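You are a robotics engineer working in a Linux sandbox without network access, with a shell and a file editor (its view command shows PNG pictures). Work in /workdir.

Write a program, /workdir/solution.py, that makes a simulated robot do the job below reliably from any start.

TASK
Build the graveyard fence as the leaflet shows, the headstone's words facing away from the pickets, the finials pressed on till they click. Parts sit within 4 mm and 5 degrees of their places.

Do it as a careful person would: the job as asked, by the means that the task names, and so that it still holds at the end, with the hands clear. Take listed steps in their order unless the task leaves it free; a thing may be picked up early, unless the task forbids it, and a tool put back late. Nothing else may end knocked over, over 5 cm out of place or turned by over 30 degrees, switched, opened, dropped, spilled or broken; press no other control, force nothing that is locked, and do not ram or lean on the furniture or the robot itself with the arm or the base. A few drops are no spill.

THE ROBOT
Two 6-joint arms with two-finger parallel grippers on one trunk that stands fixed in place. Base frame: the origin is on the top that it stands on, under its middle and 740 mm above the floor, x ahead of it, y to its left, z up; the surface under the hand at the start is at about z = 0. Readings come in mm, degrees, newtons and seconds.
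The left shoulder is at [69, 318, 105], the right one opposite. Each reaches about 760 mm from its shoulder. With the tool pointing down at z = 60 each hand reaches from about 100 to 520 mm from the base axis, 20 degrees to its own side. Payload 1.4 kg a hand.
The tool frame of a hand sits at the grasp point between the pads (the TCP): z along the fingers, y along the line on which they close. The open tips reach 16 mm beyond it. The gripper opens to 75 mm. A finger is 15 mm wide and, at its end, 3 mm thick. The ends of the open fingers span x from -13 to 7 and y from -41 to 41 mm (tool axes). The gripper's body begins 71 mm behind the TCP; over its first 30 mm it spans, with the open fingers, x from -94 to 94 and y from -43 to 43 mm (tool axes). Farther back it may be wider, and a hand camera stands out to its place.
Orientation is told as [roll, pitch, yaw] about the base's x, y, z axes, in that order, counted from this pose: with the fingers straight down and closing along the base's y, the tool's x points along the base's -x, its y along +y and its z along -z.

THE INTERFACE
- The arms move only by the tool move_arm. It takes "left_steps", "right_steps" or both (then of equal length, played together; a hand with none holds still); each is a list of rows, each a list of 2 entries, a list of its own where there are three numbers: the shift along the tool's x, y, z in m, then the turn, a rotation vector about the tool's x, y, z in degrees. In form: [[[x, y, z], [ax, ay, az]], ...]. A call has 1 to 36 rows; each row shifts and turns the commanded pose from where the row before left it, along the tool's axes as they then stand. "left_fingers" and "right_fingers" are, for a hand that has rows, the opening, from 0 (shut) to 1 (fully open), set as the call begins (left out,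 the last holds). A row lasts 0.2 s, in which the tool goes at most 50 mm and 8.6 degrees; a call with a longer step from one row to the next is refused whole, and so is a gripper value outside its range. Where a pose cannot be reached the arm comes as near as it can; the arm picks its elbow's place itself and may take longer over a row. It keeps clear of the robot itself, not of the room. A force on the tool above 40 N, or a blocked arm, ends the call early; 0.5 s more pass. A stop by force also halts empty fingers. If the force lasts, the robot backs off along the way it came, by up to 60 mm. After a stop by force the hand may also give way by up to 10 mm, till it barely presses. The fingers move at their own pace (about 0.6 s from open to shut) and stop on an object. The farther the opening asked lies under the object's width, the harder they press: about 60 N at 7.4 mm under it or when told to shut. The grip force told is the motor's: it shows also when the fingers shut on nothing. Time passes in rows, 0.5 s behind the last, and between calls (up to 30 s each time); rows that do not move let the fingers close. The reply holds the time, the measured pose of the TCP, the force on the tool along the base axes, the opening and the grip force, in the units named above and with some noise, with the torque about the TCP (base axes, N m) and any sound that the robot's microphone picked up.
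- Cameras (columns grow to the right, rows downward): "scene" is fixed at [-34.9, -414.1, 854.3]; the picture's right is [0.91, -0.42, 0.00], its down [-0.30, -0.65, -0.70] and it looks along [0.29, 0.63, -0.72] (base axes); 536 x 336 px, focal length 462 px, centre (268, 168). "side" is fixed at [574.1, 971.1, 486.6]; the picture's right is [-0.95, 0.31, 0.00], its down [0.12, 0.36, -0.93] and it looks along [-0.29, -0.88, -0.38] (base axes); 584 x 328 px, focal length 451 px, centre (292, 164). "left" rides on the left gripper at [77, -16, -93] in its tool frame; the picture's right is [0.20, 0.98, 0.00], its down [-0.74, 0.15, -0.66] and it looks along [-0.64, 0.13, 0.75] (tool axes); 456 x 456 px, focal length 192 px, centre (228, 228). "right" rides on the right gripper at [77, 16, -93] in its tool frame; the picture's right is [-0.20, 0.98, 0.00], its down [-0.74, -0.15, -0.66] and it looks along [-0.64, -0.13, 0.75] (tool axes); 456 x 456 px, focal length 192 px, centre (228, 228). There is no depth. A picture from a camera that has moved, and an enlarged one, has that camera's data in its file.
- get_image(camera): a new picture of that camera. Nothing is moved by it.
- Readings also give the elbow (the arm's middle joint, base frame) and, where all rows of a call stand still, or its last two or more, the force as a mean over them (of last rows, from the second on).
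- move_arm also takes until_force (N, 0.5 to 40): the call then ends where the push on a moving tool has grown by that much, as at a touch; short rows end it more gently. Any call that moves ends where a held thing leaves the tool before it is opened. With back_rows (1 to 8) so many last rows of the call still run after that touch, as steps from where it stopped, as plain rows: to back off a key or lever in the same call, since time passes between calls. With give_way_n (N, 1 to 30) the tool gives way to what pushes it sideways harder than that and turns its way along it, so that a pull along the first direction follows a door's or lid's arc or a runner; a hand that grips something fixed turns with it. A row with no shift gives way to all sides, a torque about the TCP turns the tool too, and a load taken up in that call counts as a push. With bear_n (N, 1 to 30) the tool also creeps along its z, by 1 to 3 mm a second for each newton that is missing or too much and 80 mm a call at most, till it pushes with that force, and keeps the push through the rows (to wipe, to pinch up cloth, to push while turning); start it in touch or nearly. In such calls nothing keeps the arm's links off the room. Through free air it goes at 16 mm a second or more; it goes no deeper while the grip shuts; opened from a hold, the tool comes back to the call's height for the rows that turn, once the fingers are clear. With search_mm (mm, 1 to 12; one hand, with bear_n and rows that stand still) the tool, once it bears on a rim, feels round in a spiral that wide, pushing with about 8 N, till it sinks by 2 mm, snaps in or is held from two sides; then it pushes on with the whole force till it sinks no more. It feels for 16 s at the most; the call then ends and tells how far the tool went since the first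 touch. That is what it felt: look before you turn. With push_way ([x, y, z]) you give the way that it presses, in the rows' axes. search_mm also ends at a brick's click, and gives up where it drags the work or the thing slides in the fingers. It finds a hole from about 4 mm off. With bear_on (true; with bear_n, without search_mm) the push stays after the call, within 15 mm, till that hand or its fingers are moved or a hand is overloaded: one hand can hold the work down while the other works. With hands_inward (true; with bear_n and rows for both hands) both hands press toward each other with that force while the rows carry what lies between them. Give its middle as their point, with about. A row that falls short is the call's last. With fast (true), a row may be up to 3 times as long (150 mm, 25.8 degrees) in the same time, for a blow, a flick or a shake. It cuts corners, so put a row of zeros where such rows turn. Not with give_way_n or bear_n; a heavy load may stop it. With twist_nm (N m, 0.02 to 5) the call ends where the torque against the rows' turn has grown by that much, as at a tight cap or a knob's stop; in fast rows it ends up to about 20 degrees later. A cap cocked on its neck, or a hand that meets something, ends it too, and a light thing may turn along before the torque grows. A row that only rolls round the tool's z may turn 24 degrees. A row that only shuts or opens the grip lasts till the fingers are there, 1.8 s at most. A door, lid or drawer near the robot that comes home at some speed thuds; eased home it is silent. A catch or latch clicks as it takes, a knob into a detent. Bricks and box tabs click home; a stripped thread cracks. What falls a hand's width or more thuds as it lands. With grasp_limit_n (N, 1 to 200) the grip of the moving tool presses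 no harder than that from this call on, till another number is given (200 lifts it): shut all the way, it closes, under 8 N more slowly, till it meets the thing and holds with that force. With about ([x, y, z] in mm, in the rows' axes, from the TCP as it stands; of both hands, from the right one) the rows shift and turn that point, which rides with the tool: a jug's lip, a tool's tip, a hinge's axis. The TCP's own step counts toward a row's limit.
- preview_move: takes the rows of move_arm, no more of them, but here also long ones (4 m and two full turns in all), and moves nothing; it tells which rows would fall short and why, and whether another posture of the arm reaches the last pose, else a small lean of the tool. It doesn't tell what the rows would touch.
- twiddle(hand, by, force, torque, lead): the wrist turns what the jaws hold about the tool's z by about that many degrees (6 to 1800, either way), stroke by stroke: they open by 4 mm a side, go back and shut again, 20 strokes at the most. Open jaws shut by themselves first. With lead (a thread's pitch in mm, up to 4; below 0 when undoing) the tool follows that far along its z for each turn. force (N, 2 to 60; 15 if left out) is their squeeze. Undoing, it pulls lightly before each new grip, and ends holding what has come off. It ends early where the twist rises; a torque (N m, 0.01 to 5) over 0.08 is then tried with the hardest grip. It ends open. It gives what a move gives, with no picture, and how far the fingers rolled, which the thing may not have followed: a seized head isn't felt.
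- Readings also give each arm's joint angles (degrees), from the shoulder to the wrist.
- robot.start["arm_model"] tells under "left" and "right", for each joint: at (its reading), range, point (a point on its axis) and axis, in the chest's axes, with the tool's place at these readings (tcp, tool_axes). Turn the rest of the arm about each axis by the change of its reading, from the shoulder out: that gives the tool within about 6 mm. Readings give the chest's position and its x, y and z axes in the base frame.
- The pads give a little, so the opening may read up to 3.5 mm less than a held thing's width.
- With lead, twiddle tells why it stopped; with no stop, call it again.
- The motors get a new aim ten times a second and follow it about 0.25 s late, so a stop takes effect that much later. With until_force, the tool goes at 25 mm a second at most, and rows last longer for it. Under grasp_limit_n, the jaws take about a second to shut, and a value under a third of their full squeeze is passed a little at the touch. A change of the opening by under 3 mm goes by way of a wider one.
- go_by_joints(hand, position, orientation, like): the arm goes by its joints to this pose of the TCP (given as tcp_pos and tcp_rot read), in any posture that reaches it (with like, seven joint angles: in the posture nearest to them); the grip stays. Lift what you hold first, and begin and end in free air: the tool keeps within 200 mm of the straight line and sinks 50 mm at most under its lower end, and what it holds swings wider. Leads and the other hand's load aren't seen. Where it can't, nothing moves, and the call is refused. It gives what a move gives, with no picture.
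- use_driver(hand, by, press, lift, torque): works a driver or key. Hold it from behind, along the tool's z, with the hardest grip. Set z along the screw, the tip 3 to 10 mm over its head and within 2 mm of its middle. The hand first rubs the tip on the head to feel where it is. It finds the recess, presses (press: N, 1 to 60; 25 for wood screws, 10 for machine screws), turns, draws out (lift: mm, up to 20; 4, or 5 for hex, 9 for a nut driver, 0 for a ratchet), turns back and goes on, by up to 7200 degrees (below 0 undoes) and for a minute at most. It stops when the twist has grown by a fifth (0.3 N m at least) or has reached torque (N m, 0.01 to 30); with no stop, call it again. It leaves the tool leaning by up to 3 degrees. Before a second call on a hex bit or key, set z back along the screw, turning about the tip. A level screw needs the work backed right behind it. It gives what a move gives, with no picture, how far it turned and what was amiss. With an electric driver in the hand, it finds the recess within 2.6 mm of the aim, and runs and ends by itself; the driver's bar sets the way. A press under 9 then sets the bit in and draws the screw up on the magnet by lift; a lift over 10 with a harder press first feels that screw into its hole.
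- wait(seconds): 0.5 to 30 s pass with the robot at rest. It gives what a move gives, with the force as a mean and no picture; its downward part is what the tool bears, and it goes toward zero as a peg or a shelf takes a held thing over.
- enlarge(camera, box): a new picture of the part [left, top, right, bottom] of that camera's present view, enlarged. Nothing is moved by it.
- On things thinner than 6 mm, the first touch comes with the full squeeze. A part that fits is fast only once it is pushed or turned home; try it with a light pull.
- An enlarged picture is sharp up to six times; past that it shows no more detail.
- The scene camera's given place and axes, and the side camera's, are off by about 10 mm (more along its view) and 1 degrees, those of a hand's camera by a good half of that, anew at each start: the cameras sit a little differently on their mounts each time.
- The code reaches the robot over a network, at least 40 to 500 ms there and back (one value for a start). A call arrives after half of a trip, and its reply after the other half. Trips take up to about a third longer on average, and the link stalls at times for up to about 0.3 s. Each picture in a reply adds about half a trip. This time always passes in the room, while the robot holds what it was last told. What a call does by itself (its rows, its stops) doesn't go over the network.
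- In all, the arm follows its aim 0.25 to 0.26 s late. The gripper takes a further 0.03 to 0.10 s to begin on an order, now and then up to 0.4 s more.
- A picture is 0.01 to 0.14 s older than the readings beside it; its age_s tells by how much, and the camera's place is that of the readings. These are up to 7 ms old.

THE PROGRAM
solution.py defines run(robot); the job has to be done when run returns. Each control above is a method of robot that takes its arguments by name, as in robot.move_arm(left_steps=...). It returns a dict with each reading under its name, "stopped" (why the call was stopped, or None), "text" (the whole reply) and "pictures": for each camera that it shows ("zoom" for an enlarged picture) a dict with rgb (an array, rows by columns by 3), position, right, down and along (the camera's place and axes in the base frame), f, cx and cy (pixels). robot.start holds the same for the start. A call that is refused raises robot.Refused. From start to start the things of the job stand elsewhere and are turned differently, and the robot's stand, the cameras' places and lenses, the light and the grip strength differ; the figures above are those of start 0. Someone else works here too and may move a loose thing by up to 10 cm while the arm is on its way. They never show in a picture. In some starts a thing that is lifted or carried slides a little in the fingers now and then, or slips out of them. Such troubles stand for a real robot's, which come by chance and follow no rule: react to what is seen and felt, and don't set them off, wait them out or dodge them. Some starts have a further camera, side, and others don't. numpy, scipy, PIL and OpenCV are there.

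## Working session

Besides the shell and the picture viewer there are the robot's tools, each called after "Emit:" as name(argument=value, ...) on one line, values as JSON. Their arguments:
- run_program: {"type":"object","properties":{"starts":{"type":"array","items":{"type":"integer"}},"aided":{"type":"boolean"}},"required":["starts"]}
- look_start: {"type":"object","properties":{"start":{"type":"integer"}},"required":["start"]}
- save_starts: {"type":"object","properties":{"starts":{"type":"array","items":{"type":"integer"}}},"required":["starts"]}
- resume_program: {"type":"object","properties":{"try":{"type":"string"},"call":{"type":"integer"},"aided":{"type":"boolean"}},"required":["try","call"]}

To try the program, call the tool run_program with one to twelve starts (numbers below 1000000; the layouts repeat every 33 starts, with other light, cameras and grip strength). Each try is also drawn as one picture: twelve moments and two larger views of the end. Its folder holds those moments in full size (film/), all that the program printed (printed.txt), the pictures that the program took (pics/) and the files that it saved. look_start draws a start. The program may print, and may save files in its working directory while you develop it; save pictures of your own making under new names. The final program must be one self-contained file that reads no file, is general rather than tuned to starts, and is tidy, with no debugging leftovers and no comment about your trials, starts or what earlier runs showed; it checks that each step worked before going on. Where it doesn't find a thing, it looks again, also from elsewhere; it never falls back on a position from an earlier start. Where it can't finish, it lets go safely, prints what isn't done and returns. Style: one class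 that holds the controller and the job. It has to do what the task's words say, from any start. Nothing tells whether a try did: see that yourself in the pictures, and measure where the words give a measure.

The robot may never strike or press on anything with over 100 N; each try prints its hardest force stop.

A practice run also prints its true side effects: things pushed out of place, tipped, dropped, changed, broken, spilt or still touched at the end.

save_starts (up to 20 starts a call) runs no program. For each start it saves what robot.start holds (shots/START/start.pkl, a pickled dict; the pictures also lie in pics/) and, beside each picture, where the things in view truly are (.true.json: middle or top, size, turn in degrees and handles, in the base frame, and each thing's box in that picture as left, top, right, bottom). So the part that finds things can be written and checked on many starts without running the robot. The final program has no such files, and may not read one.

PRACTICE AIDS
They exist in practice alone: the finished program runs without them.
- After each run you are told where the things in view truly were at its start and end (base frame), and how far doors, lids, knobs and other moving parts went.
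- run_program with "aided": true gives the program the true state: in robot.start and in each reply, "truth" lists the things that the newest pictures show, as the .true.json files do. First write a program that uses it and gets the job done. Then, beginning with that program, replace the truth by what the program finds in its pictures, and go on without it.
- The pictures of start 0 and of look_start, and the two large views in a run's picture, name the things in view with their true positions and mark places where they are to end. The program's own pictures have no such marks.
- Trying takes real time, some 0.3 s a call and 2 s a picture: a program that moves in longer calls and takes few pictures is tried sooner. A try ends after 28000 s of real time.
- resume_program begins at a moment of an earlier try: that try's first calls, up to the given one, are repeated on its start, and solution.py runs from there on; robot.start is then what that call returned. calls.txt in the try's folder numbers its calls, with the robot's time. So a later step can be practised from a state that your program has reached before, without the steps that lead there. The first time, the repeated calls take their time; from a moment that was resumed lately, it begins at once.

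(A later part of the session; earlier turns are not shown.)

```bash
cd /workdir && cat src/a_model.py src/b_state.py
```

```text
"""Builds the graveyard fence: headstone, tall pickets, short pickets, rail, finials.

The outlines of the kit's parts are fitted to the edges in the pictures. One Kalman filter holds
the places of the parts together with the errors of the cameras and the arms, so each look also
calibrates the robot. The arms are steered by their joints: a small fading shake frees them of
their friction, and a push is asked for through their stiffness. Units: mm, degrees, newtons.
"""
from collections import Counter
from contextlib import suppress
from itertools import islice, product

import cv2
import numpy as np
from scipy.sparse.csgraph import dijkstra
from scipy.spatial import ConvexHull
from scipy.spatial.transform import Rotation


# ---------------------------------------------------------------- poses (4 x 4 matrices)

def unit(v):
    return v / (np.linalg.norm(v, axis=-1, keepdims=True) + 1e-12)


def pose(axes, origin):
    out = np.zeros(np.shape(axes)[:-2] + (4, 4))
    out[..., :3, :3], out[..., :3, 3], out[..., 3, 3] = axes, origin, 1
    return out


def shift(x=0.0, y=0.0, z=0.0):
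    return pose(np.eye(3), [x, y, z])


def turn(axis, angle):
    """A turn about x, y or z (0, 1, 2); an array of angles gives an array of poses."""
    i, j = (axis + 1) % 3, (axis + 2) % 3
    cos, sin = np.cos(np.radians(angle)), np.sin(np.radians(angle))
    out = np.zeros(np.shape(angle) + (4, 4)) + np.eye(4)
    out[..., i, i], out[..., i, j], out[..., j, i], out[..., j, j] = cos, -sin, sin, cos
    return out


def twist(step):
    """The pose of a shift and a rotation vector."""
    step = np.array(step, float)
    return pose(Rotation.from_rotvec(step[..., 3:], degrees=True).as_matrix(), step[..., :3])


def untwist(place):
    angles = Rotation.from_matrix(place[..., :3, :3]).as_rotvec(degrees=True)
    return np.concatenate([place[..., :3, 3], angles], -1)


def inv(place):
    return np.linalg.inv(place)


def carry(place, points):
    """Points of a pose's own frame, told in the outer frame."""
    points = np.asarray(points, float)
    if points.ndim == 1:
        return place[..., :3, :3] @ points + place[..., :3, 3]
    return points @ np.swapaxes(place[..., :3, :3], -1, -2) + place[..., None, :3, 3]


def lean(heading, tilt):
    """The tool pointing down, then tilted so that its fingers point toward the heading."""
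    return turn(2, heading) @ turn(1, 180 - tilt)


def bearing(v):
    return np.degrees(np.arctan2(v[1], v[0]))


def lattice(*ranges):
    return np.stack(np.meshgrid(*ranges, indexing="ij"), -1).reshape(-1, len(ranges)).astype(float)


def best_first(scored):
    return sorted(scored, key=lambda entry: -entry[0])


def span(reach, step):
    count = round(reach / step)
    return np.arange(-count, count + 1) * step


# ---------------------------------------------------------------- shapes
# A shape has samples of its edges (for seeing), convex solids (for hiding and colliding) and
# points on its skin. An edge sample is a row with these columns:

POINT, TANGENT, FACE_A, FACE_B, OUTWARD = (slice(i, i + 3) for i in range(0, 15, 3))
SHARP, TONE = 15, 16
PLAIN, DARK, WARM = 0, 1, 2  # how the inside of an outline differs from its outside


def circle(radius, z, x=0.0, y=0.0, count=40):
    angle = np.arange(count) * 2 * np.pi / count
    return np.c_[x + radius * np.cos(angle), y + radius * np.sin(angle), np.full(count, z)]


def oblong(x0, x1, y0, y1, z):
    y0, y1 = sorted((y0, y1))
    return np.array([[x1, y0, z], [x1, y1, z], [x0, y1, z], [x0, y0, z]], float)


def box(x0, x1, y0, y1, z0, z1):
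    return [oblong(x0, x1, y0, y1, z0), oblong(x0, x1, y0, y1, z1)]


def lathe(profile, count=40, x=0.0):
    return [circle(radius, z, x, count=count) for radius, z in profile]


def loft(loops, tone=PLAIN, step=3.0, skip=(), creases=True):
    """Edge samples of the surface through a stack of loops; skip names loops to leave out."""
    loops = np.array(loops)
    middles = np.broadcast_to(loops.mean(1, keepdims=True), loops.shape)
    here = np.concatenate([middles[:1], loops, middles[-1:]])
    ahead = np.roll(here, -1, 1)
    faces = unit(np.cross(ahead[1:] - here[:-1], here[1:] - ahead[:-1]))
    rings = np.delete(np.stack([here[1:-1], ahead[1:-1], faces[:-1], faces[1:]], 2), list(skip), 0)
    ribs = np.stack([here[1:-2], here[2:-1], faces[1:-1], np.roll(faces[1:-1], 1, 1)], 2)
    edges = np.concatenate([rings, ribs]).reshape(-1, 4, 3)
    counts = np.linalg.norm((edges[:, 1] - edges[:, 0]) / step, axis=1).round().astype(int).clip(1)
    along = np.concatenate([(np.arange(n) + 0.5) / n for n in counts])[:, None]
    start, end, a, b = np.repeat(edges, counts, 0).transpose(1, 0, 2)
    return np.c_[start + along * (end - start), unit(end - start), a, b, unit(a + b),
                 creases & ((a * b).sum(1) < 0.3), np.full(len(a), tone)]


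def spot(radius, z, x, y, tone, count=28):
    """Edge samples of a hole or a screw head in a level face."""
    points = circle(radius, z, x, y, count)
    outward, up = unit(points - [x, y, z]), np.tile([0, 0, 1.0], (count, 1))
    return np.c_[points, np.cross(up, outward), up, up, outward, np.tile([1, tone], (count, 1))]


def shape(solids, edges=(), grain=10.0):
    hulls, skin = [], []
    for loops in solids:
        hull = ConvexHull(np.concatenate(loops))
        hulls.append(np.unique(hull.equations.round(4), axis=0))
        spread = []
        for corners in hull.points[hull.simplices]:
            n = int(2 * np.ptp(corners, axis=0).max() / grain) + 1
            mix = np.array([(i, j, n - i - j) for i in range(n + 1) for j in range(n + 1 - i)])
            spread.append(mix @ corners / n)
        spread = np.concatenate(spread)
        spread = spread[np.argsort(-np.linalg.norm(spread - hull.points.mean(0), axis=1))]
        kept = np.unique((spread / grain).round(), axis=0, return_index=True)[1]
        skin += [hull.points[hull.vertices], spread[kept]]
    skin = np.unique(np.concatenate(skin).round(2), axis=0)
    return {"edges": np.concatenate([np.zeros((0, 17)), *edges]), "solids": hulls, "skin": skin,
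            "low": skin.min(0), "high": skin.max(0), "middle": (skin.min(0) + skin.max(0)) / 2}


def slot(x, z0, z1):
    """The four walls that take the headstone's foot: their solids and their edges."""
    walls = [box(x + a, x + a + 5, -33.4, 33.4, z0, z1) for a in (-12.4, 7.4)]
    walls += [box(x - 7.5, x + 7.5, 28.5 * s, 33.4 * s, z0, z1) for s in (-1, 1)]
    outer = box(x - 12.4, x + 12.4, -33.3, 33.3, z0, z1)
    return walls, loft(outer + box(x - 7.6, x + 7.6, -28.5, 28.5, z0, z1)[::-1], step=2)


def picket(height):
    shaft = [(5, 0), (8, 4), (8, height - 4), (5, height)]
    collar = [(8, 88), (12.4, 94), (12.4, 98)]
    edges = loft(lathe(shaft[:2] + collar + [(8, 98)] + shaft[2:]), DARK, 3, (2, 5), False)
    return shape([lathe(shaft, 10), lathe(collar, 10)], [edges])


def finger(side):
    """A finger with its slide; the pad lies in the plane y = 0."""
    cuts = [(-48, -58.3, 6.3, 3.0, 22.1), (-36, -49.6, 6.3, 2.25, 17.1),
            (-24, -39.2, 6.3, 1.6, 12.0), (-14, -30.0, 6.3, 1.0, 7.7), (-6, -22.7, 6.3, 0.45, 6.3),
            (0, -17.2, 6.3, 0.1, 5.2), (8, -10.2, 6.3, 0.1, 3.75), (13.6, -5.0, 6.2, 0.0, 2.8)]
    loops = [oblong(x0, x1, side * y0, side * y1, z) for z, x0, x1, y0, y1 in cuts]
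    tip = oblong(-3.5, 4.0, 0, side * 2.5, 15.5)
    root = box(-88, 6.3, side * 3, side * 25, -57, -48)
    x = -28 if side > 0 else -88
    slide = box(x, x + 28, -side * 23, side * 27, -71, -57)
    edges = loft(loops, DARK, 2, range(len(loops) - 1), False)
    return shape([loops[:4], loops[3:] + [tip], root, slide], [edges], 8)


def make_shapes():
    plate, ridge = box(-58, 26, -125, 125, 0, 12), box(-19, 19, -120, 120, 12, 44)
    base_walls, base_slot = slot(-40, 12, 25.5)
    base_edges = [loft(plate, step=5), loft(ridge, step=5), base_slot]
    base_edges += [spot(8.1, 44, 0, y, DARK) for y in HOLES]
    base_edges += [spot(3.5, 12, -40, y, WARM, 10) for y in (-105, 105)]
    block, sole = box(-46, 46, -46, 46, 0, 33.7), box(-20, 20, -45, 45, 0, 6)
    holder_walls, holder_slot = slot(0, 6, 19)
    rail = box(-16, 16, -120, 120, 0, 12)
    finial = [(11.5, 0), (11.5, 17), (5.7, 20.6), (10.2, 28.3), (8.1, 35.6), (1.5, 48)]
    finial_edges = loft(lathe(finial), step=1.5, skip=(2,), creases=False)
    finial_edges[:, SHARP] = np.isclose(finial_edges[:, 2], 17)  # the top of its collar
    arc = np.linspace(0, np.pi, 15)
    rim = np.r_[[[28, 0]], np.c_[28 * np.cos(arc), 48 + 28 * np.sin(arc)], [[-28, 0]]]
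    stone = [np.c_[np.full(len(rim), x), rim] for x in (-7, 7)]
    raised = [loop + [0, 0, 6] for loop in stone]
    sheet = [oblong(-96.5, -96, -210, 210, 8), oblong(52.5, 53, -210, 210, 265)]
    sheet_edges = loft(sheet, DARK, 12, creases=False)
    sheet_edges[:, OUTWARD] *= -1  # the paper is brighter than what lies round it
    camera = carry(shift(88, 0, -104) @ turn(1, -41), lattice(*[(-15, 15)] * 3))
    stalk = [oblong(-20, -19, -8, 8, -128), oblong(-20, 80, -9, 9, -112), oblong(70, 80, -9, 9, -92)]
    dome = [np.r_[circle(r, z, y=72, count=12), circle(r, z, y=-72, count=12)]
            for r, z in ((48, 0), (47, 45), (34, 66), (12, 79))]
    return {
        "base": shape([plate, ridge] + base_walls, base_edges, 30),
        "block": shape([block], [loft(block, WARM)], 30),
        "holder": shape([sole] + holder_walls, [loft(sole, WARM), holder_slot], 30),
        "filled-holder": shape([sole, raised] + holder_walls,
                               [loft(sole, WARM), holder_slot, loft(raised, step=2)], 30),
        "leaflet": shape([sheet + [oblong(-96, 96, -200, 200, 0)]], [sheet_edges], 60),
        "base holes": shape([[circle(9, z, 0, y, 8) for z in (43, 44)] for y in HOLES]),
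        "block holes": shape([[circle(9, z, x, y, 8) for z in (33, 34)] for x, y in SOCKETS]),
        "stone": shape([stone], [loft(stone, step=2)]),
        "tall": picket(165),
        "short": picket(135),
        "rail": shape([rail], [loft(rail, WARM, 4)] + [spot(8.6, 12, 0, y, PLAIN) for y in HOLES]),
        "finial": shape([lathe(finial[:3], 10), lathe(finial[2:], 10)], [finial_edges]),
        "finger+": finger(1),
        "finger-": finger(-1),
        "palm": shape([box(-86, -2, -43, 43, -84, -70), box(-94, -72, -16, 16, -112, -84),
                       lathe([(29, -198), (29, -84)], 10, -44)], grain=12),
        "camera": shape([[camera], stalk], grain=12),
        "wrist": shape([box(-30, 30, -33, 33, -30, 30), lathe([(30, 28), (30, 92)], 8, 74),
                        box(0, 74, -33, 33, 20, 60)], grain=22),
        "forearm": shape([box(30, 250, -24, 24, 36, 84), box(-42, 70, -42, 42, -42, 84)], grain=22),
        "upper arm": shape([box(-26, 26, -30, 30, 0, 264), box(-38, 38, -48, 48, 190, 300),
                            lathe([(34, -30), (34, 75)], 10), box(-26, 26, -44, 44, -30, 60)], grain=40),
        "shoulder": shape([lathe([(52, -105), (52, 30)], 10)], grain=40),
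        "guard": shape([dome, lathe([(65, 0), (64, 112), (46, 142), (15, 159)], 16)], grain=200),
        "mast": shape([lathe([(50, 0), (50, 45), (36, 100)], 10),
                       [circle(22, 60, count=8), circle(22, 560, -170, count=8)],
                       box(-195, -135, -28, 28, 530, 680), box(-175, -90, -75, 75, 650, 730)],
                      grain=80),
    }


def gap(points, kind, place, far=45.0):
    """For each set of points, how near it comes to a body (far, if it is no nearer)."""
    body, local = SHAPES[kind], carry(inv(place), points)
    near = ((local > body["low"] - far) & (local < body["high"] + far)).all(-1)
    out = np.full(near.shape, far)
    if near.any():
        local = local[near].T
        out[near] = np.min([(p[:, :3] @ local + p[:, 3:]).max(0) for p in body["solids"]], 0)
    return out.min(-1).clip(max=far)


HOLES = (-90, -30, 30, 90)
SOCKETS = lattice((-28, 28), (-28, 28))
BLACK = ("tall", "short", "finger+", "finger-", "palm", "shoulder", "mast")
SHAPES = make_shapes()
LIMBS = ("shoulder", "upper arm", "forearm", "wrist")


# ---------------------------------------------------------------- arms

HAND = {"left": -1, "right": 1}
FOOT = {"left": shift(60, 300, 105), "right": shift(60, -300, 105)}
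LOWEST = np.array([-146, -86, 24, -86, 12, -116.0])
HIGHEST = np.array([171, 116, 173, 88, 168, 116.0])
STIFFNESS = np.array([80, 80, 80, 10, 10, 10.0])  # N m per radian
FRICTION = np.array([0.35, 0.6, 0.65, 1.0, 0.9, 0.9])  # how far a moving joint trails
SHAKE = np.array([0.5, 1.1, -0.9, 1.2, 1.05, 0.75])  # a swing that just frees each joint


def chain(side, joints):
    """The frames of the six links and of the tool, from the arm's foot."""
    s, q = HAND[side], np.moveaxis(np.asarray(joints, float), -1, 0)
    frames = [turn(2, s * q[0])]
    for step in (shift(20) @ turn(1, q[1]), shift(z=264) @ turn(1, q[2] - 90),
                 shift(245, 0, 60) @ turn(1, q[3]), shift(74) @ turn(2, s * (90 - q[4])),
                 shift(35.3) @ turn(0, s * q[5]), shift(131, 0, -44) @ turn(1, 90)):
        frames.append(frames[-1] @ step)
    return np.array(frames)


def joint_lines(side, frames):
    """Each joint's axis and a point on it."""
    s = HAND[side]
    axes = [sign * frame[..., :3, k]
            for frame, k, sign in zip(frames, (2, 1, 1, 1, 2, 0), (s, 1, 1, 1, -s, s))]
    return np.array(axes), frames[:6, ..., :3, 3]


def solve_joints(side, tool):
    """The joint angles for a pose of the tool told from the arm's foot, or None."""
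    s = HAND[side]
    wrist = carry(tool, [-44, 0, -166.3])
    heading = bearing(wrist)
    local = turn(2, -heading) @ tool
    swing, pitch = np.arcsin(np.clip(local[1, 2], -1, 1)), np.arctan2(-local[2, 2], local[0, 2])
    out, up = np.hypot(*wrist[:2]) - 20 - 74 * np.cos(pitch), wrist[2] + 74 * np.sin(pitch)
    fore = np.hypot(245, 60)
    cos = (out ** 2 + up ** 2 - 264 ** 2 - fore ** 2) / (2 * 264 * fore)
    if abs(cos) > 1:
        return None
    shoulder = np.arctan2(out, up) - np.arctan2(fore * np.sqrt(1 - cos ** 2), 264 + fore * cos)
    elbow = np.arccos(cos) + np.arctan2(60, 245)
    shoulder, elbow, pitch, swing = np.degrees([shoulder, elbow, pitch, swing])
    rest = turn(2, -swing) @ turn(1, -pitch) @ local
    roll = np.degrees(np.arctan2(rest[2, 1], rest[1, 1]))
    return np.array([s * heading, shoulder, elbow, pitch + 90 - shoulder - elbow,
                     90 - s * swing, s * roll])


def effort(change):
    """The length of a move in joint space."""
    return np.linalg.norm(change * [1, 1, 1, 0.6, 0.6, 0.4], axis=-1)


def shortest_way(nodes, free):
    """The sets of angles that lead from the first to the second by moves that are free, or None.
    The more moves prove blocked, the more the short ones are preferred."""
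    length, checked = effort(nodes[:, None] - nodes), set()
    for blocked in range(150):
        cost = np.where(length > 0, 8 + length + blocked * length ** 2 / 600, 0)
        before, way = dijkstra(cost, indices=1, return_predecessors=True)[1], [0]
< truncated lines 325-628 >
...rgotten."""
        at, keep = self.index[name], np.zeros(6) + keep
        self.state[name] = self.state[name] * keep
        self.doubt[at] *= keep[:, None]
        self.doubt[:, at] *= keep
        self.doubt[at, at] += np.diag((1 - keep ** 2) * doubt ** 2)

    def joint_error(self, side, joints):
        """True angles less read ones, and how that depends on the filter's blocks."""
        frames = chain(side, joints)
        axes, points = joint_lines(side, frames)
        lever = np.cross(axes, points - carry(frames[5], [45, 0, 0]))[..., 2] / 1000
        terms = {"zero": 1, "play": 1, "sag": np.moveaxis(lever, 0, -1), "gain": joints - POSTURE}
        return sum(self.state[side, key] * term for key, term in terms.items()), terms

    def frames(self, side, joints=None):
        """Where the links and the tool truly are at these readings (or at the present ones)."""
        joints = self.joints[side] if joints is None else joints
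        frames = self.state[side, "foot"] @ chain(side, joints + self.joint_error(side, joints)[0])
        frames[6] = frames[6] @ twist(self.state[side, "wander"])
        return frames

    def joints_for(self, tool, margin=2.5):
        """The readings at which the tool truly has this pose; None if it is out of reach."""
        side = self.side
        true = solve_joints(side, inv(self.state[side, "foot"]) @ tool
                            @ twist(-self.state[side, "wander"]))
        if true is None:
            return None
        joints = true - self.joint_error(side, true - self.state[side, "zero"])[0]
        return joints if min((joints - LOWEST).min(), (HIGHEST - joints).min()) > margin else None

    def tool(self):
        return self.frames(self.side)[6]

    def place(self, name):
        return self.tool() @ self.state[name] if name == self.held else self.state[name]

    def middle(self, name):
        return carry(self.place(name), SHAPES[name.split()[0]]["middle"])

    def skin(self, name):
        return carry(self.place(name), SHAPES[self.things[name]]["skin"])

    def eye(self, camera):
        if camera in HAND:
            return self.frames(camera)[6] @ self.state[camera, "mount"]
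        return self.state[camera]

    def arm_bodies(self, side, joints=None, width=None):
        frames = self.frames(side, joints)
        half = (self.width[side] if width is None else width) / 2
        places = dict(zip(LIMBS, frames), palm=frames[6], camera=frames[6] @ turn(2, 12 * HAND[side]))
        places.update({"finger+": frames[6] @ shift(y=half), "finger-": frames[6] @ shift(y=-half)})
        return {(side, kind): (kind, place) for kind, place in places.items()}

    def bodies(self):
        """All that is known to be in the room: name -> (shape, pose)."""
        out = {name: (kind, self.place(name)) for name, kind in self.things.items()}
        out["mast"] = "mast", shift(*(self.state["left", "foot"] - FOOT["left"])[:2, 3])
        return {**out, **self.arm_bodies("left"), **self.arm_bodies("right")}

    def sway(self, name):
        """How a camera or a body moves in the room (shift at the origin, turn) with the state."""
        out = np.zeros((6, len(self.doubt)))

        def rides_on(block, place):
            axes, spin = place[:3, :3], np.radians(place[:3, :3])
            out[:, self.index[block]] = np.block([[axes, np.cross(place[:3, 3], spin.T).T],
                                                  [0 * axes, spin]])

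        side = self.side if name == self.held else name[0] if isinstance(name, tuple) else name
        if side in HAND:
            frames = self.frames(side)
            axes, points = joint_lines(side, frames)
            screws = np.radians(np.c_[np.cross(points, axes), axes].T)
            for key, term in self.joint_error(side, self.joints[side])[1].items():
                out[:, self.index[side, key]] = screws * term
            rides_on((side, "foot"), self.state[side, "foot"])
            rides_on((side, "wander"), frames[6])
        if name in HAND:
            rides_on((name, "mount"), self.eye(name))
        elif name in self.state:
            rides_on(name, self.place(name))
        return out

    # ------------------------------------------------------------ seeing

    def snap(self, camera, around=None, border=8):
        """A new picture, enlarged round the given points if there are any."""
        lens, frame = self.lens[camera], None
        if around is not None:
            pixels = project(lens, carry(inv(self.eye(camera)), around))
            low = np.clip(pixels.min(0) - border, 0, lens["size"])
            high = np.clip(pixels.max(0) + border, 0, lens["size"])
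            half = lens["size"] / 2 * max(((high - low) / lens["size"]).max(), 1 / 5.5)
            centre = np.clip((low + high) / 2, half, lens["size"] - half)
            if half[0] < 0.42 * lens["size"][0]:
                frame = [round(v) for v in np.r_[centre - half, centre + half]]
        if frame:
            picture = self.robot.enlarge(camera=camera, box=frame)["pictures"]["zoom"]
        else:
            picture = self.robot.get_image(camera=camera)["pictures"][camera]
        if camera in HAND:
            tool = camera_pose(picture) @ inv(self.told_mount[camera])
            self.joints[camera] = solve_joints(camera, inv(FOOT[camera]) @ tool)
        return dict(develop(picture, camera), eye=self.eye(camera))

    def in_sight(self, picture, points, bodies, owners=None, eye=None):
        """Which points show in a picture. A body hides its own points without a margin."""
        camera = picture["camera"]
        eye = self.eye(camera) if eye is None else eye
        seen = in_frame(picture, carry(inv(eye), points))
        for number, (name, (kind, place)) in enumerate(bodies.items()):
            if name != (camera, "camera") and seen.any():
                grow = 0.8 if name in self.things or name[0] == camera else 3.0
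                if owners is not None:
                    grow = np.where(owners[seen] == number, -0.3, grow)
                seen[seen] = ~hidden(points[seen], eye[:3, 3], kind, place, grow)
        return seen

    def outlines(self, picture, names):
        """The edge samples of these bodies that should show in a picture, a few pixels apart."""
        bodies, eye, edges = self.bodies(), self.eye(picture["camera"]), {}
        for name in names:
            kind, place = bodies[name]
            rows = facing(kind, carry(inv(place), eye[:3, 3]))
            cells = project(picture, carry(inv(eye) @ place, rows[:, POINT])) // 2.5
            edges[name] = rows[np.unique(cells @ [1, 4099], return_index=True)[1]]
        numbers = [list(bodies).index(name) for name in names]
        owners = np.repeat(numbers, [len(edges[name]) for name in names])
        points = np.concatenate([carry(bodies[n][1], edges[n][:, POINT]) for n in names])
        seen = self.in_sight(picture, points, bodies, owners)
        black = np.array([kind in BLACK for kind, _ in bodies.values()])[owners]
        beyond = points + 600 * unit(points - eye[:3, 3])
        for number, (kind, place) in enumerate(bodies.values()):
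            backdrop = kind if kind in BLACK else kind + " holes"
            asked = seen & black & (owners != number)
            if backdrop in SHAPES and asked.any():  # black on black shows no edge
                seen[asked] = ~hidden(beyond[asked], eye[:3, 3], backdrop, place, 2.0)
        edges = {name: edges[name][seen[owners == k]] for name, k in zip(names, numbers)}
        return {name: rows for name, rows in edges.items() if len(rows) >= 10}

    def fit(self, pictures, names, seed=None):
        """Corrects the state by the outlines of these bodies. Tells for each what share of its
        samples lies on an edge, and how many there are. seed maps a body to a first guess of
        where the pictures show it."""
        prior, size = dict(self.state), len(self.doubt)
        step, first_eyes = np.zeros(size), [self.eye(picture["camera"]) for picture in pictures]
        for round_, limit in enumerate(((0, 0) if seed else ()) + (9, 6, 4, 3, 2.5)):
            if round_ in (0, 2, 4):
                shown = [self.outlines(picture, names) for picture in pictures]
                sways = {n: self.sway(n) for n in set(names) | {p["camera"] for p in pictures}}
            bodies, tally = self.bodies(), {}
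            weight, pull = np.zeros((size, size)), np.zeros(size)
            for picture, edges, first_eye in zip(pictures, shown, first_eyes):
                eye = self.eye(picture["camera"])
                for name, rows in edges.items():
                    if not limit and name not in seed:
                        continue
                    view = inv(eye) @ bodies[name][1]
                    pixels, normals = trace(picture, view, rows)
                    local = carry(view, rows[:, POINT])
                    scale = picture["f"] / local[:, 2:]
                    slope = np.c_[normals, -(normals * local[:, :2]).sum(1) / local[:, 2]]
                    slope = scale * slope @ eye[:3, :3].T
                    slope = np.c_[slope, np.cross(carry(eye, local), slope)]
                    link = sways[name] - sways[picture["camera"]]
                    grain = max(1.0, 0.4 * float(np.median(scale)))
                    if limit:
                        unsure = (slope @ (link @ self.doubt @ link.T) * slope).sum(1).mean()
                        reach = np.clip(3 * np.sqrt(abs(unsure)), 2.5 * grain, limit * grain)
                        off, power = nearest_edges(picture, pixels, normals, rows[:, TONE], reach)
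                        trust = np.minimum(power / 0.08, 1) / (1 + (3 * off / reach) ** 2)
                        hits = (power > 0) & (np.abs(off) < grain)
                        tally[name] = tally.get(name, 0) + np.array([hits.sum(), len(rows)])
                    else:
                        guess = trace(picture, inv(first_eye) @ seed[name], rows)[0]
                        off, trust = ((guess - pixels) * normals).sum(1), np.ones(len(rows))
                    trust = trust / (0.8 * grain) ** 2 / max(1, len(rows) / 150)
                    weight += link.T @ (slope.T * trust @ slope) @ link
                    pull += link.T @ (slope.T @ (trust * off))
            doubt = np.linalg.solve(np.eye(size) + self.doubt @ weight, self.doubt)
            step = doubt @ (pull + weight @ step)
            for name, at in self.index.items():
                value = prior[name]
                self.state[name] = value + step[at] if value.ndim == 1 else value @ twist(step[at])
        self.doubt = (doubt + doubt.T) / 2
        return {name: (hits / count, count) for name, (hits, count) in tally.items()}

    def landmarks(self):
        """The things by which a camera finds its place, the base first."""
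        return sorted(name for name, kind in self.things.items() if kind != "leaflet")

    def absorb(self, pictures, names=None, seed=None):
        """Fits these things (or all), leaving out those that are not where they were thought."""
        names = self.landmarks() if names is None else names
        state, doubt = dict(self.state), self.doubt.copy()
        marks = self.fit(pictures, names, seed)
        good = [name for name in marks if marks[name][0] > 0.55]
        if len(good) < len(marks):
            self.state, self.doubt = state, doubt
            if good:
                marks.update(self.fit(pictures, good, seed))
        for picture in pictures:
            picture["eye"] = self.eye(picture["camera"])
        self.show(pictures, marks)  #D
        return marks

    def align(self, pictures, names, pivot, steps, blur=2.0):
        """A seed for fit: of the given steps about a pivot, the one that lays these bodies
        together best on the pictures' edges."""
        moves, bodies = pivot @ twist(steps) @ inv(pivot), self.bodies()
        scores = -0.03 * np.linalg.norm(steps / (np.abs(steps).max(0) + 1e-9), axis=1)
        for picture in pictures:
            back = inv(self.eye(picture["camera"]))
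            rows = [np.c_[carry(bodies[name][1], edges[:, POINT]),
                          trace(picture, back @ bodies[name][1], edges)[1], edges[:, TONE]]
                    for name, edges in self.outlines(picture, names).items()]
            if rows:
                rows = self.random.permutation(np.concatenate(rows))[:200]
                scores += min(1, len(rows) / 60) * np.concatenate([
                    agreement(picture, carry(batch, rows[:, :3]), rows[:, 3:5], rows[:, 5], blur)
                    for batch in np.array_split(back @ moves, len(moves) // 2000 + 1)])
        return {name: moves[scores.argmax()] @ bodies[name][1] for name in names}

    def calibrate_mount(self, picture):
        """Finds how a hand's camera sits, from the outline of the open fingers."""
        side = picture["camera"]
        fingers = [(side, "finger+"), (side, "finger-")]
        steps = lattice(span(11, 1), span(11, 1), span(26, 2), [0], [0], [0])
        self.absorb([picture], fingers, self.align([picture], fingers, self.eye(side), steps))

    def sighting(self, picture, names, aside):
        """A seed for fit from a search over the camera's pose, as wide as that is in doubt."""
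        link = (self.sway(picture["camera"]) - self.sway(names[0]))[3:]
        unsure = np.degrees(np.sqrt(np.trace(link @ self.doubt @ link.T)))
        if unsure < 0.9:
            return None
        step, across = np.degrees(2.7 / picture["f"]), span(aside, 20)
        pan, roll = span(min(2.5 * unsure, 15 * step), step), span(min(1.5 * unsure, 7.5), 2.5)
        steps = lattice(across, across, span(min(4 * unsure, 24), 12), pan, pan, roll)
        return self.align([picture], names, self.eye(picture["camera"]), steps)

    def orient(self, picture, doubtful=()):
        """Takes in a picture whose camera may be far from where it is thought to be. Where the
        things that are screwed down don't fit, the camera is doubted more and sought more widely."""
        names = [name for name in self.landmarks() if name != self.held and name not in doubtful]
        if not names:
            return {}
        state, doubt, outcomes = dict(self.state), self.doubt.copy(), []
        for aside, bonus in ((0, 0.12), (20, 0)):
            marks = self.absorb([picture], names, self.sighting(picture, names, aside))
            share, count = firmness(marks)
            outcomes.append((share + bonus, marks, self.state, self.doubt))
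            if share > FIRM or count < 100:
                break
            self.state, self.doubt = dict(state), doubt.copy()
            self.mistrust(picture["camera"])
        if len(outcomes) > 1: self.note("WIDE", picture["camera"], [round(float(firmness(o[1])[0]), 2) for o in outcomes], count)  #D
        _, marks, self.state, self.doubt = best_first(outcomes)[0]
        picture["eye"] = self.eye(picture["camera"])
        return marks
```

```bash
cd /workdir && sed -n 318,470p src/a_model.py; sed -n 1,160p src/b_state.py
```

```text
def shortest_way(nodes, free):
    """The sets of angles that lead from the first to the second by moves that are free, or None.
    The more moves prove blocked, the more the short ones are preferred."""
    length, checked = effort(nodes[:, None] - nodes), set()
    for blocked in range(150):
        cost = np.where(length > 0, 8 + length + blocked * length ** 2 / 600, 0)
        before, way = dijkstra(cost, indices=1, return_predecessors=True)[1], [0]
        while before[way[-1]] >= 0:
            way.append(before[way[-1]])
        if way[-1] != 1:
            break
        for a, b in zip(way, way[1:]):
            if (a, b) not in checked and not free(nodes[a], nodes[b]):
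                length[a, b] = length[b, a] = 0
                break
            checked.add((a, b))
        else:
            return list(nodes[way[1:]])
    return None


def tool_steps(side, path):
    """The shift and turn of the tool, in its own axes, from each set of angles to the next."""
    tools = chain(side, path)[6]
    return untwist(inv(tools[:-1]) @ tools[1:])


def divide(side, path, pace, swing):
    """A path of joint angles, less its start, in steps of at most pace mm and swing degrees."""
    out = []
    for start, end in zip(path, path[1:]):
        steps = tool_steps(side, np.linspace(start, end, 9)) * 8
        count = max(np.linalg.norm(steps[:, :3], axis=1).max() / pace,
                    np.linalg.norm(steps[:, 3:], axis=1).max() / swing)
        out.append(np.linspace(start, end, int(count) + 2)[1:])
    return np.concatenate(out)


def read_tool(reply, side):
    axes = Rotation.from_euler("xyz", reply[side + "_tcp_rot"], degrees=True).as_matrix()
    return pose(axes, reply[side + "_tcp_pos"]) @ lean(0, 0)


# ---------------------------------------------------------------- pictures

def camera_pose(picture):
    axes = Rotation.from_matrix(np.c_[picture["right"], picture["down"], picture["along"]])
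    return pose(axes.as_matrix(), picture["position"])


def develop(picture, camera):
    """Adds the two layers in which edges are sought: brightness and warmth of colour."""
    rgb = picture["rgb"].astype(np.float32)
    bright = rgb.mean(2) / max(70.0, float(np.percentile(rgb, 70)))
    warm = np.log((rgb[..., 0] + 25) / (rgb[..., 2] + 25))
    layers = np.dstack([cv2.GaussianBlur(bright, (0, 0), 0.7), cv2.GaussianBlur(warm, (0, 0), 1.0)])
    return dict(picture, camera=camera, layers=layers, size=np.array(rgb.shape[1::-1]), fields={})


def project(picture, points):
    centre = [picture["cx"] - 0.5, picture["cy"] - 0.5]
    return points[..., :2] * (picture["f"] / np.maximum(points[..., 2:], 1.0)) + centre


def in_frame(picture, points, border=4):
    pixels = project(picture, points)
    inside = (pixels > border) & (pixels < picture["size"] - 1 - border)
    return inside.all(-1) & (points[..., 2] > 15)


def sample(image, pixels):
    pixels = pixels.astype(np.float32)
    return cv2.remap(image, pixels[..., 0], pixels[..., 1], cv2.INTER_CUBIC,
                     borderMode=cv2.BORDER_REPLICATE)


def hidden(points, eye, kind, place, grow):
    """Which points a body, grown by a margin, hides from the eye."""
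    body, back = SHAPES[kind], inv(place)
    points, eye, grow = carry(back, points), carry(back, eye), np.zeros(len(points)) + grow
    miss = np.linalg.norm(np.cross(unit(points - eye), body["middle"] - eye), axis=1)
    near = np.flatnonzero(miss < np.linalg.norm(body["high"] - body["middle"]) + grow)
    out = np.zeros(len(points), bool)
    for planes in body["solids"] if len(near) else ():
        a = points[near] @ planes[:, :3].T + planes[:, 3] - grow[near, None]
        b = planes[:, :3] @ eye + planes[:, 3] - grow[near, None]
        cut = a / (a - b + 1e-9)
        enter = np.where(a > 0, np.where(b > 0, 2, cut), 0).max(1)
        out[near] |= enter < np.where((b > 0) & (a <= 0), cut, 1).min(1)
    return out


def facing(kind, eye):
    """The edge samples of a shape that are turned to an eye given in the shape's frame."""
    edges = SHAPES[kind]["edges"]
    sight = unit(eye - edges[:, POINT])
    a, b = (sight * edges[:, FACE_A]).sum(1), (sight * edges[:, FACE_B]).sum(1)
    crease = (edges[:, SHARP] > 0) & (a > 0.04) & (b > 0.04)
    edges = edges.copy()
    edges[crease & (a != b), TONE] = PLAIN
    return edges[((a * b < 0) | crease) & (np.abs((sight * edges[:, TANGENT]).sum(1)) < 0.97)]


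def trace(picture, view, edges):
    """Pixels and outward normals of edge samples; view is the shape's pose in the camera."""
    pixels, ahead, outside = (project(picture, carry(view, edges[:, POINT] + 0.1 * step))
                              for step in (0, edges[:, TANGENT], edges[:, OUTWARD]))
    normals = unit(ahead - pixels)[:, ::-1] * [-1, 1]
    return pixels, normals * np.where(((outside - pixels) * normals).sum(1) < 0, -1, 1)[:, None]


def nearest_edges(picture, pixels, normals, tones, reach):
    """For each sample: how far along its normal the likeliest edge lies, and its strength."""
    steps = span(reach + 1, 0.5)
    line = pixels[:, None] + steps[:, None] * normals[:, None]
    aside = (normals[:, ::-1] * [1, -1])[:, None]
    profile = np.mean([sample(picture["layers"], line + k * aside) for k in (-1.5, 0, 1.5)], 0)
    slope = profile[:, 2:] - profile[:, :-2]
    power = np.where((tones == DARK)[:, None], slope[..., 0], np.linalg.norm(slope, axis=2))
    power[(tones == WARM)[:, None] & (slope[..., 1] > -0.01)] = 0
    before, peak, after, steps = power[:, :-2], power[:, 1:-1], power[:, 2:], steps[2:-2]
    found = np.where((peak > before) & (peak >= after) & (peak > 0.022), peak, 0)
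    pick = np.arange(len(pixels)), (np.sqrt(found) / (1 + (steps / (0.7 * reach)) ** 2)).argmax(1)
    bend = np.minimum(before[pick] - 2 * peak[pick] + after[pick], -1e-9)
    return steps[pick[1]] + np.clip(0.25 * (before[pick] - after[pick]) / bend, -1, 1), found[pick]


def edge_fields(picture, blur):
    """For each tone, the direction of the edges at every pixel, faded where they are faint."""
    if blur not in picture["fields"]:
        layers = cv2.GaussianBlur(picture["layers"], (0, 0), blur)
        slope = (cv2.Sobel(layers, -1, 1, 0) + 1j * cv2.Sobel(layers, -1, 0, 1)) * (blur / 8)
        slope[..., 1] *= 1.5
        size = np.abs(slope)
        fields = np.array([(slope ** 2).sum(2) / ((size ** 2).sum(2) + 0.02 ** 2),
                           slope[..., 0] / np.hypot(size[..., 0], 0.04),
                           -slope[..., 1] / np.hypot(size[..., 1], 0.06)], np.complex64)
        fields[:, [0, -1]] = fields[:, :, [0, -1]] = 0
        picture["fields"][blur] = fields * picture.get("mask", True)
    return picture["fields"][blur]


def agreement(picture, points, normals, tones, blur):
    """How well each of many placings of an outline (points in the camera) lies on edges."""
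    (width, height), scale = picture["size"].tolist(), picture["f"] / points[..., 2].clip(1)
    u = (points[..., 0] * scale + picture["cx"]).clip(0, width - 1).astype(np.int32)
    v = (points[..., 1] * scale + picture["cy"]).clip(0, height - 1).astype(np.int32)
    way = (normals[:, 0] - 1j * normals[:, 1]) ** np.where(tones == PLAIN, 2, 1)
    met = edge_fields(picture, blur).take((tones.astype(np.int32) * height + v) * width + u)
    return (met @ way.astype(np.complex64)).real / len(tones)


# ---------------------------------------------------------------- the kit

# The ways a thing can rest on the table, each with the turn after which it looks the same again.
# The first is how it is laid out; pickets and headstone are laid out in their holders.
RESTS = {
    "base": [(shift(), 360)],
    "block": [(shift(), 90)],
    "filled-holder": [(shift(), 180)],
    "leaflet": [(shift(), 360)],
    "tall": [(shift(-82, 0, 7.8) @ turn(1, 87.1), 360)],
    "short": [(shift(-67, 0, 7.8) @ turn(1, 87.1), 360)],
    "finial": [(shift(), 0), (shift(-22, 0, 13.5) @ turn(1, 97), 360)],
    "stone": [(shift(), 180), (shift(-38, 0, 7) @ turn(1, 90), 360),
              (shift(0, 38, 28) @ turn(0, 90), 360)],
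    "rail": [(shift(), 180)],
}
LARGE = ["base", "block", "filled-holder", "rail"]
PICKETS = ["tall 0", "tall 1", "short 0", "short 1"]
FINIALS = ["finial 0", "finial 1", "finial 2", "finial 3"]
PARTS = ["stone", *PICKETS, "rail", *FINIALS]


def grips(points, pad, headings, tilts, best, width, openings, cants=(0,), cost=0):
    """Ways to hold a part: the tool's pose on it, a cost, the width held and the opening. The
    first point and the first opening are the best ones. A hand that is short of room may come
    canted to one side; the closing pads then tip the part into line."""
    choices = product(points, headings, tilts, openings, cants)
    return [{"pose": shift(*point) @ lean(heading, tilt) @ inv(shift(*pad)),
             "cant": shift(*pad) @ turn(0, cant) @ inv(shift(*pad)),
             "width": width, "opening": opening,
             "cost": cost + abs(tilt - best) / 5 + (openings[0] - opening) / 4 + abs(cant) / 2.5
             + np.linalg.norm(np.subtract(point, points[0])) / 10}
            for point, heading, tilt, opening, cant in choices]


def pinches(heights, pad, headings, width, openings, cost, cants=(0,)):
    """Grips with the fingertips for a part that lies on its side, with the hand either way round."""
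    return [grip for best in (90, -90)
            for grip in grips([(0, 0, z) for z in heights], (0, 0, pad), headings,
                              best + span(35, 11.5), best, width, openings, cants, cost)]


PICKET_GRIPS = (grips([(0, 0, 119)], (-2, 0, 4), [0], (25, 35, 45), 40, 16, [42])
                + pinches((72, 116, 45, 20), 11, [0], 16, (42, 28), 3))
GRIPS = {
    "stone": grips([(0, 0, 54)], (-2, 0, 3), (-90, 90), (-15, 0, 15, 30, 45), 15, 14, [40])
    + grips([(0, 0, 50)], (-2, 0, 8), (-90, 90), (-75, -60, -45, 60), 15, 14, [40], cost=3)
    + pinches((40, 50, 22), 11.5, (0, 180), 56, [75], 4)
    + pinches([40], 14, (0, 180), 56, [70], 9, (0, -8, 8)),
    "tall": PICKET_GRIPS,
    "short": PICKET_GRIPS,
    "rail": grips([(0, y, 8) for y in (0, -30, 30, -60, 60, -90, 90, -108, 108)], (0, 0, 10.5),
                  [90], (-10, 0, 8, 14, 20, 28), 10, 32, (58, 45)),
    "finial": grips([(0, 0, 12)], (0, 0, 8), [0], (-20, -10, 0, 10, 18, 26, 34, 45), 24, 23, (46, 35))
    + grips([(0, 0, 16)], (0, 0, 7), [0], (-10, 0, 10, 20), 20, 23, [39], (-16, -8, 8, 16))
    + grips([(0, 0, 28)], (-1, 0, 7), [0], (45, 55), -5, 20.4, (46, 35))
    + grips([(0, 0, 14)], (0, 0, 12), [0], (30, 40, 50), 20, 23, [34], cost=8)
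    + pinches([10], 8, [0], 23, [46], 7) + pinches([10], 11.5, [0], 23, [35], 11),
}
SYMMETRY = {"stone": 360, "tall": 15, "short": 15, "rail": 180, "finial": 15}
ENTRY = {"stone": 13.5, "tall": 32, "short": 32, "rail": 67, "finial": 14}  # how far each goes in
BEARERS = ("base", "block", "holder", "rail", "shoulder")
LOOKALIKE = {"tall": "short", "short": "tall"}
LIKELY, CLEAR = 0.47, 0.62  # marks from which a find is looked at closely, and believed
IN_HAND, SLIPPED = (0.6, 0.05, 0.6, 0.1, 0.5, 0.1), (4, 0.3, 4, 1, 6, 1)
RISE, HOVER, RELEASE = 55, 22, 16
EASY = {"stone": 5, "tall": 5, "short": 5, "rail": 0, "finial": 16}
TRAVEL_ROOM = 18
HEIGHT = {"left": 63, "right": 105}  # above the loose things on each arm's side
PARKING = {"left": (135, 110, 85, 60), "right": (-60, -90, -120)}  # headings from the arm's foot
FIXTURES = ("base", "block", "holder", "filled-holder")
FIRM = 0.72
CAMERA_DOUBT = (8, 8, 18, 0.8, 0.8, 0.8)
ARM_DOUBTS = {"foot": (22, 22, 5, 1, 1, 1.5), "zero": (1.3, 1.3, 1.3, 2.6, 1.8, 2.4),
              "sag": (0, 2, 3, 5, 5, 0), "gain": (0.003, 0.01, 0.01, 0.005, 0.005, 0.002)}
SAG = np.array([0, 1, 0, 3, 5, 0.0])
MARGINS = {"leaflet": 6, "mast": 3}
SELF_MARGIN = 3
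NUDGED = (1, 1, 0.2, 0.5, 0.5, 1)
ON_TABLE = (4, 4, 0.2, 0.1, 0.1, 4)  # doubt about a thing just found standing on the table
PLAY = np.array([0.15, 0.08, 0.06, 0.1, 0.15, 0.2])  # slack in the joints
WANDER = np.array([0.7, 0.7, 0.7, 0.15, 0.15, 0.15])  # error of the tool that goes with posture
SHOULDERS = [(side, "shoulder") for side in HAND]
UP = np.array([0, 0, 1.0])
POSTURE = np.array([30, 0, 100, 60, 90, 0.0])
TABLE = lattice(np.arange(-20, 641, 20), np.arange(-300, 701, 20), [15])


def firmness(marks):
    """The share of the fixtures' outlines that was found in a picture, and their length in it."""
    share, count = np.array([marks.get(name, (0, 0)) for name in FIXTURES]).T
    return share @ count / max(count.sum(), 1), count.sum()


class FenceBuilder:
    """The controller and the job."""

    def __init__(self, robot):
        self.robot, self.reply = robot, robot.start
        self.random = np.random.default_rng(0)
        self.last_seen, self.seats, self.clicked, self.misses = {}, {}, set(), Counter()
        self.held, self.grip, self.words_known = None, None, False
        self.lens = {name: develop(p, name) for name, p in robot.start["pictures"].items()}
        self.fixed = [name for name in self.lens if name not in HAND]
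        self.joints, self.command, self.trim, self.told_mount, self.width = {}, {}, {}, {}, {}
        for side in HAND:
            tool = read_tool(robot.start, side)
            self.joints[side] = self.command[side] = solve_joints(side, inv(FOOT[side]) @ tool)
            self.trim[side], self.width[side] = np.zeros(6), robot.start[side + "_width"]
            self.told_mount[side] = inv(tool) @ camera_pose(self.lens[side])
        self.begin_estimate()
        self.parking = {}
        for self.side in ("right", "left"):
            self.parking[self.side] = self.choose_parking()

    # ------------------------------------------------------------ the estimate

    def begin_estimate(self):
        """Forgets all that was seen, and takes the cameras and the arms to be as they are told."""
        self.state, self.index, self.doubt = {}, {}, np.zeros((0, 0))
        self.things, self.calibrated = {}, set()
        for camera in self.fixed:
            self.declare(camera, camera_pose(self.lens[camera]), CAMERA_DOUBT)
        for side in HAND:
            self.declare((side, "mount"), self.told_mount[side], (4, 4, 9, 0.4, 0.4, 0.4))
            for key, doubt in dict(ARM_DOUBTS, play=PLAY, wander=WANDER).items():
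                value = {"foot": FOOT[side], "sag": SAG}.get(key, np.zeros(6))
                self.declare((side, key), value, doubt)

    def mistrust(self, camera):
        """Adds doubt about where a camera is."""
        blocks = {(camera, key): np.multiply(doubt, 0.6) for key, doubt in ARM_DOUBTS.items()}
        for name, doubt in (blocks if camera in HAND else {camera: CAMERA_DOUBT}).items():
            self.doubt[self.index[name], self.index[name]] += np.diag(np.square(doubt))

    def declare(self, name, value, doubt):
        """Starts one block of the filter anew. It is a pose or a vector of six."""
        if name not in self.index:
            self.index[name] = slice(len(self.doubt), len(self.doubt) + 6)
            self.doubt = np.pad(self.doubt, (0, 6))
        at = self.index[name]
        self.state[name] = value
        self.doubt[at] = self.doubt[:, at] = 0
        self.doubt[at, at] = np.diag((np.zeros(6) + doubt) ** 2)

    def loosen(self, name, doubt):
        """Adds doubt about a thing's pose, told along the axes of the table or of the hand."""
        axes, at = np.kron(np.eye(2), self.state[name][:3, :3]), self.index[name]
        if name == self.held:  # it turns about the pads, not about its own foot
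            axes[3:, :3] = np.radians(np.cross(np.eye(3), self.state[name][:3, 3])) @ axes[:3, :3]
        self.doubt[at, at] += axes.T @ np.diag(np.square(doubt)) @ axes

    def put(self, name, place, doubt):
        self.things[name] = name.split()[0]
        self.declare(name, place, 0)
        self.loosen(name, doubt)

    def fade(self, name, keep, doubt):
        """Lets an error that goes with the posture be partly forgotten."""
        at, keep = self.index[name], np.zeros(6) + keep
```

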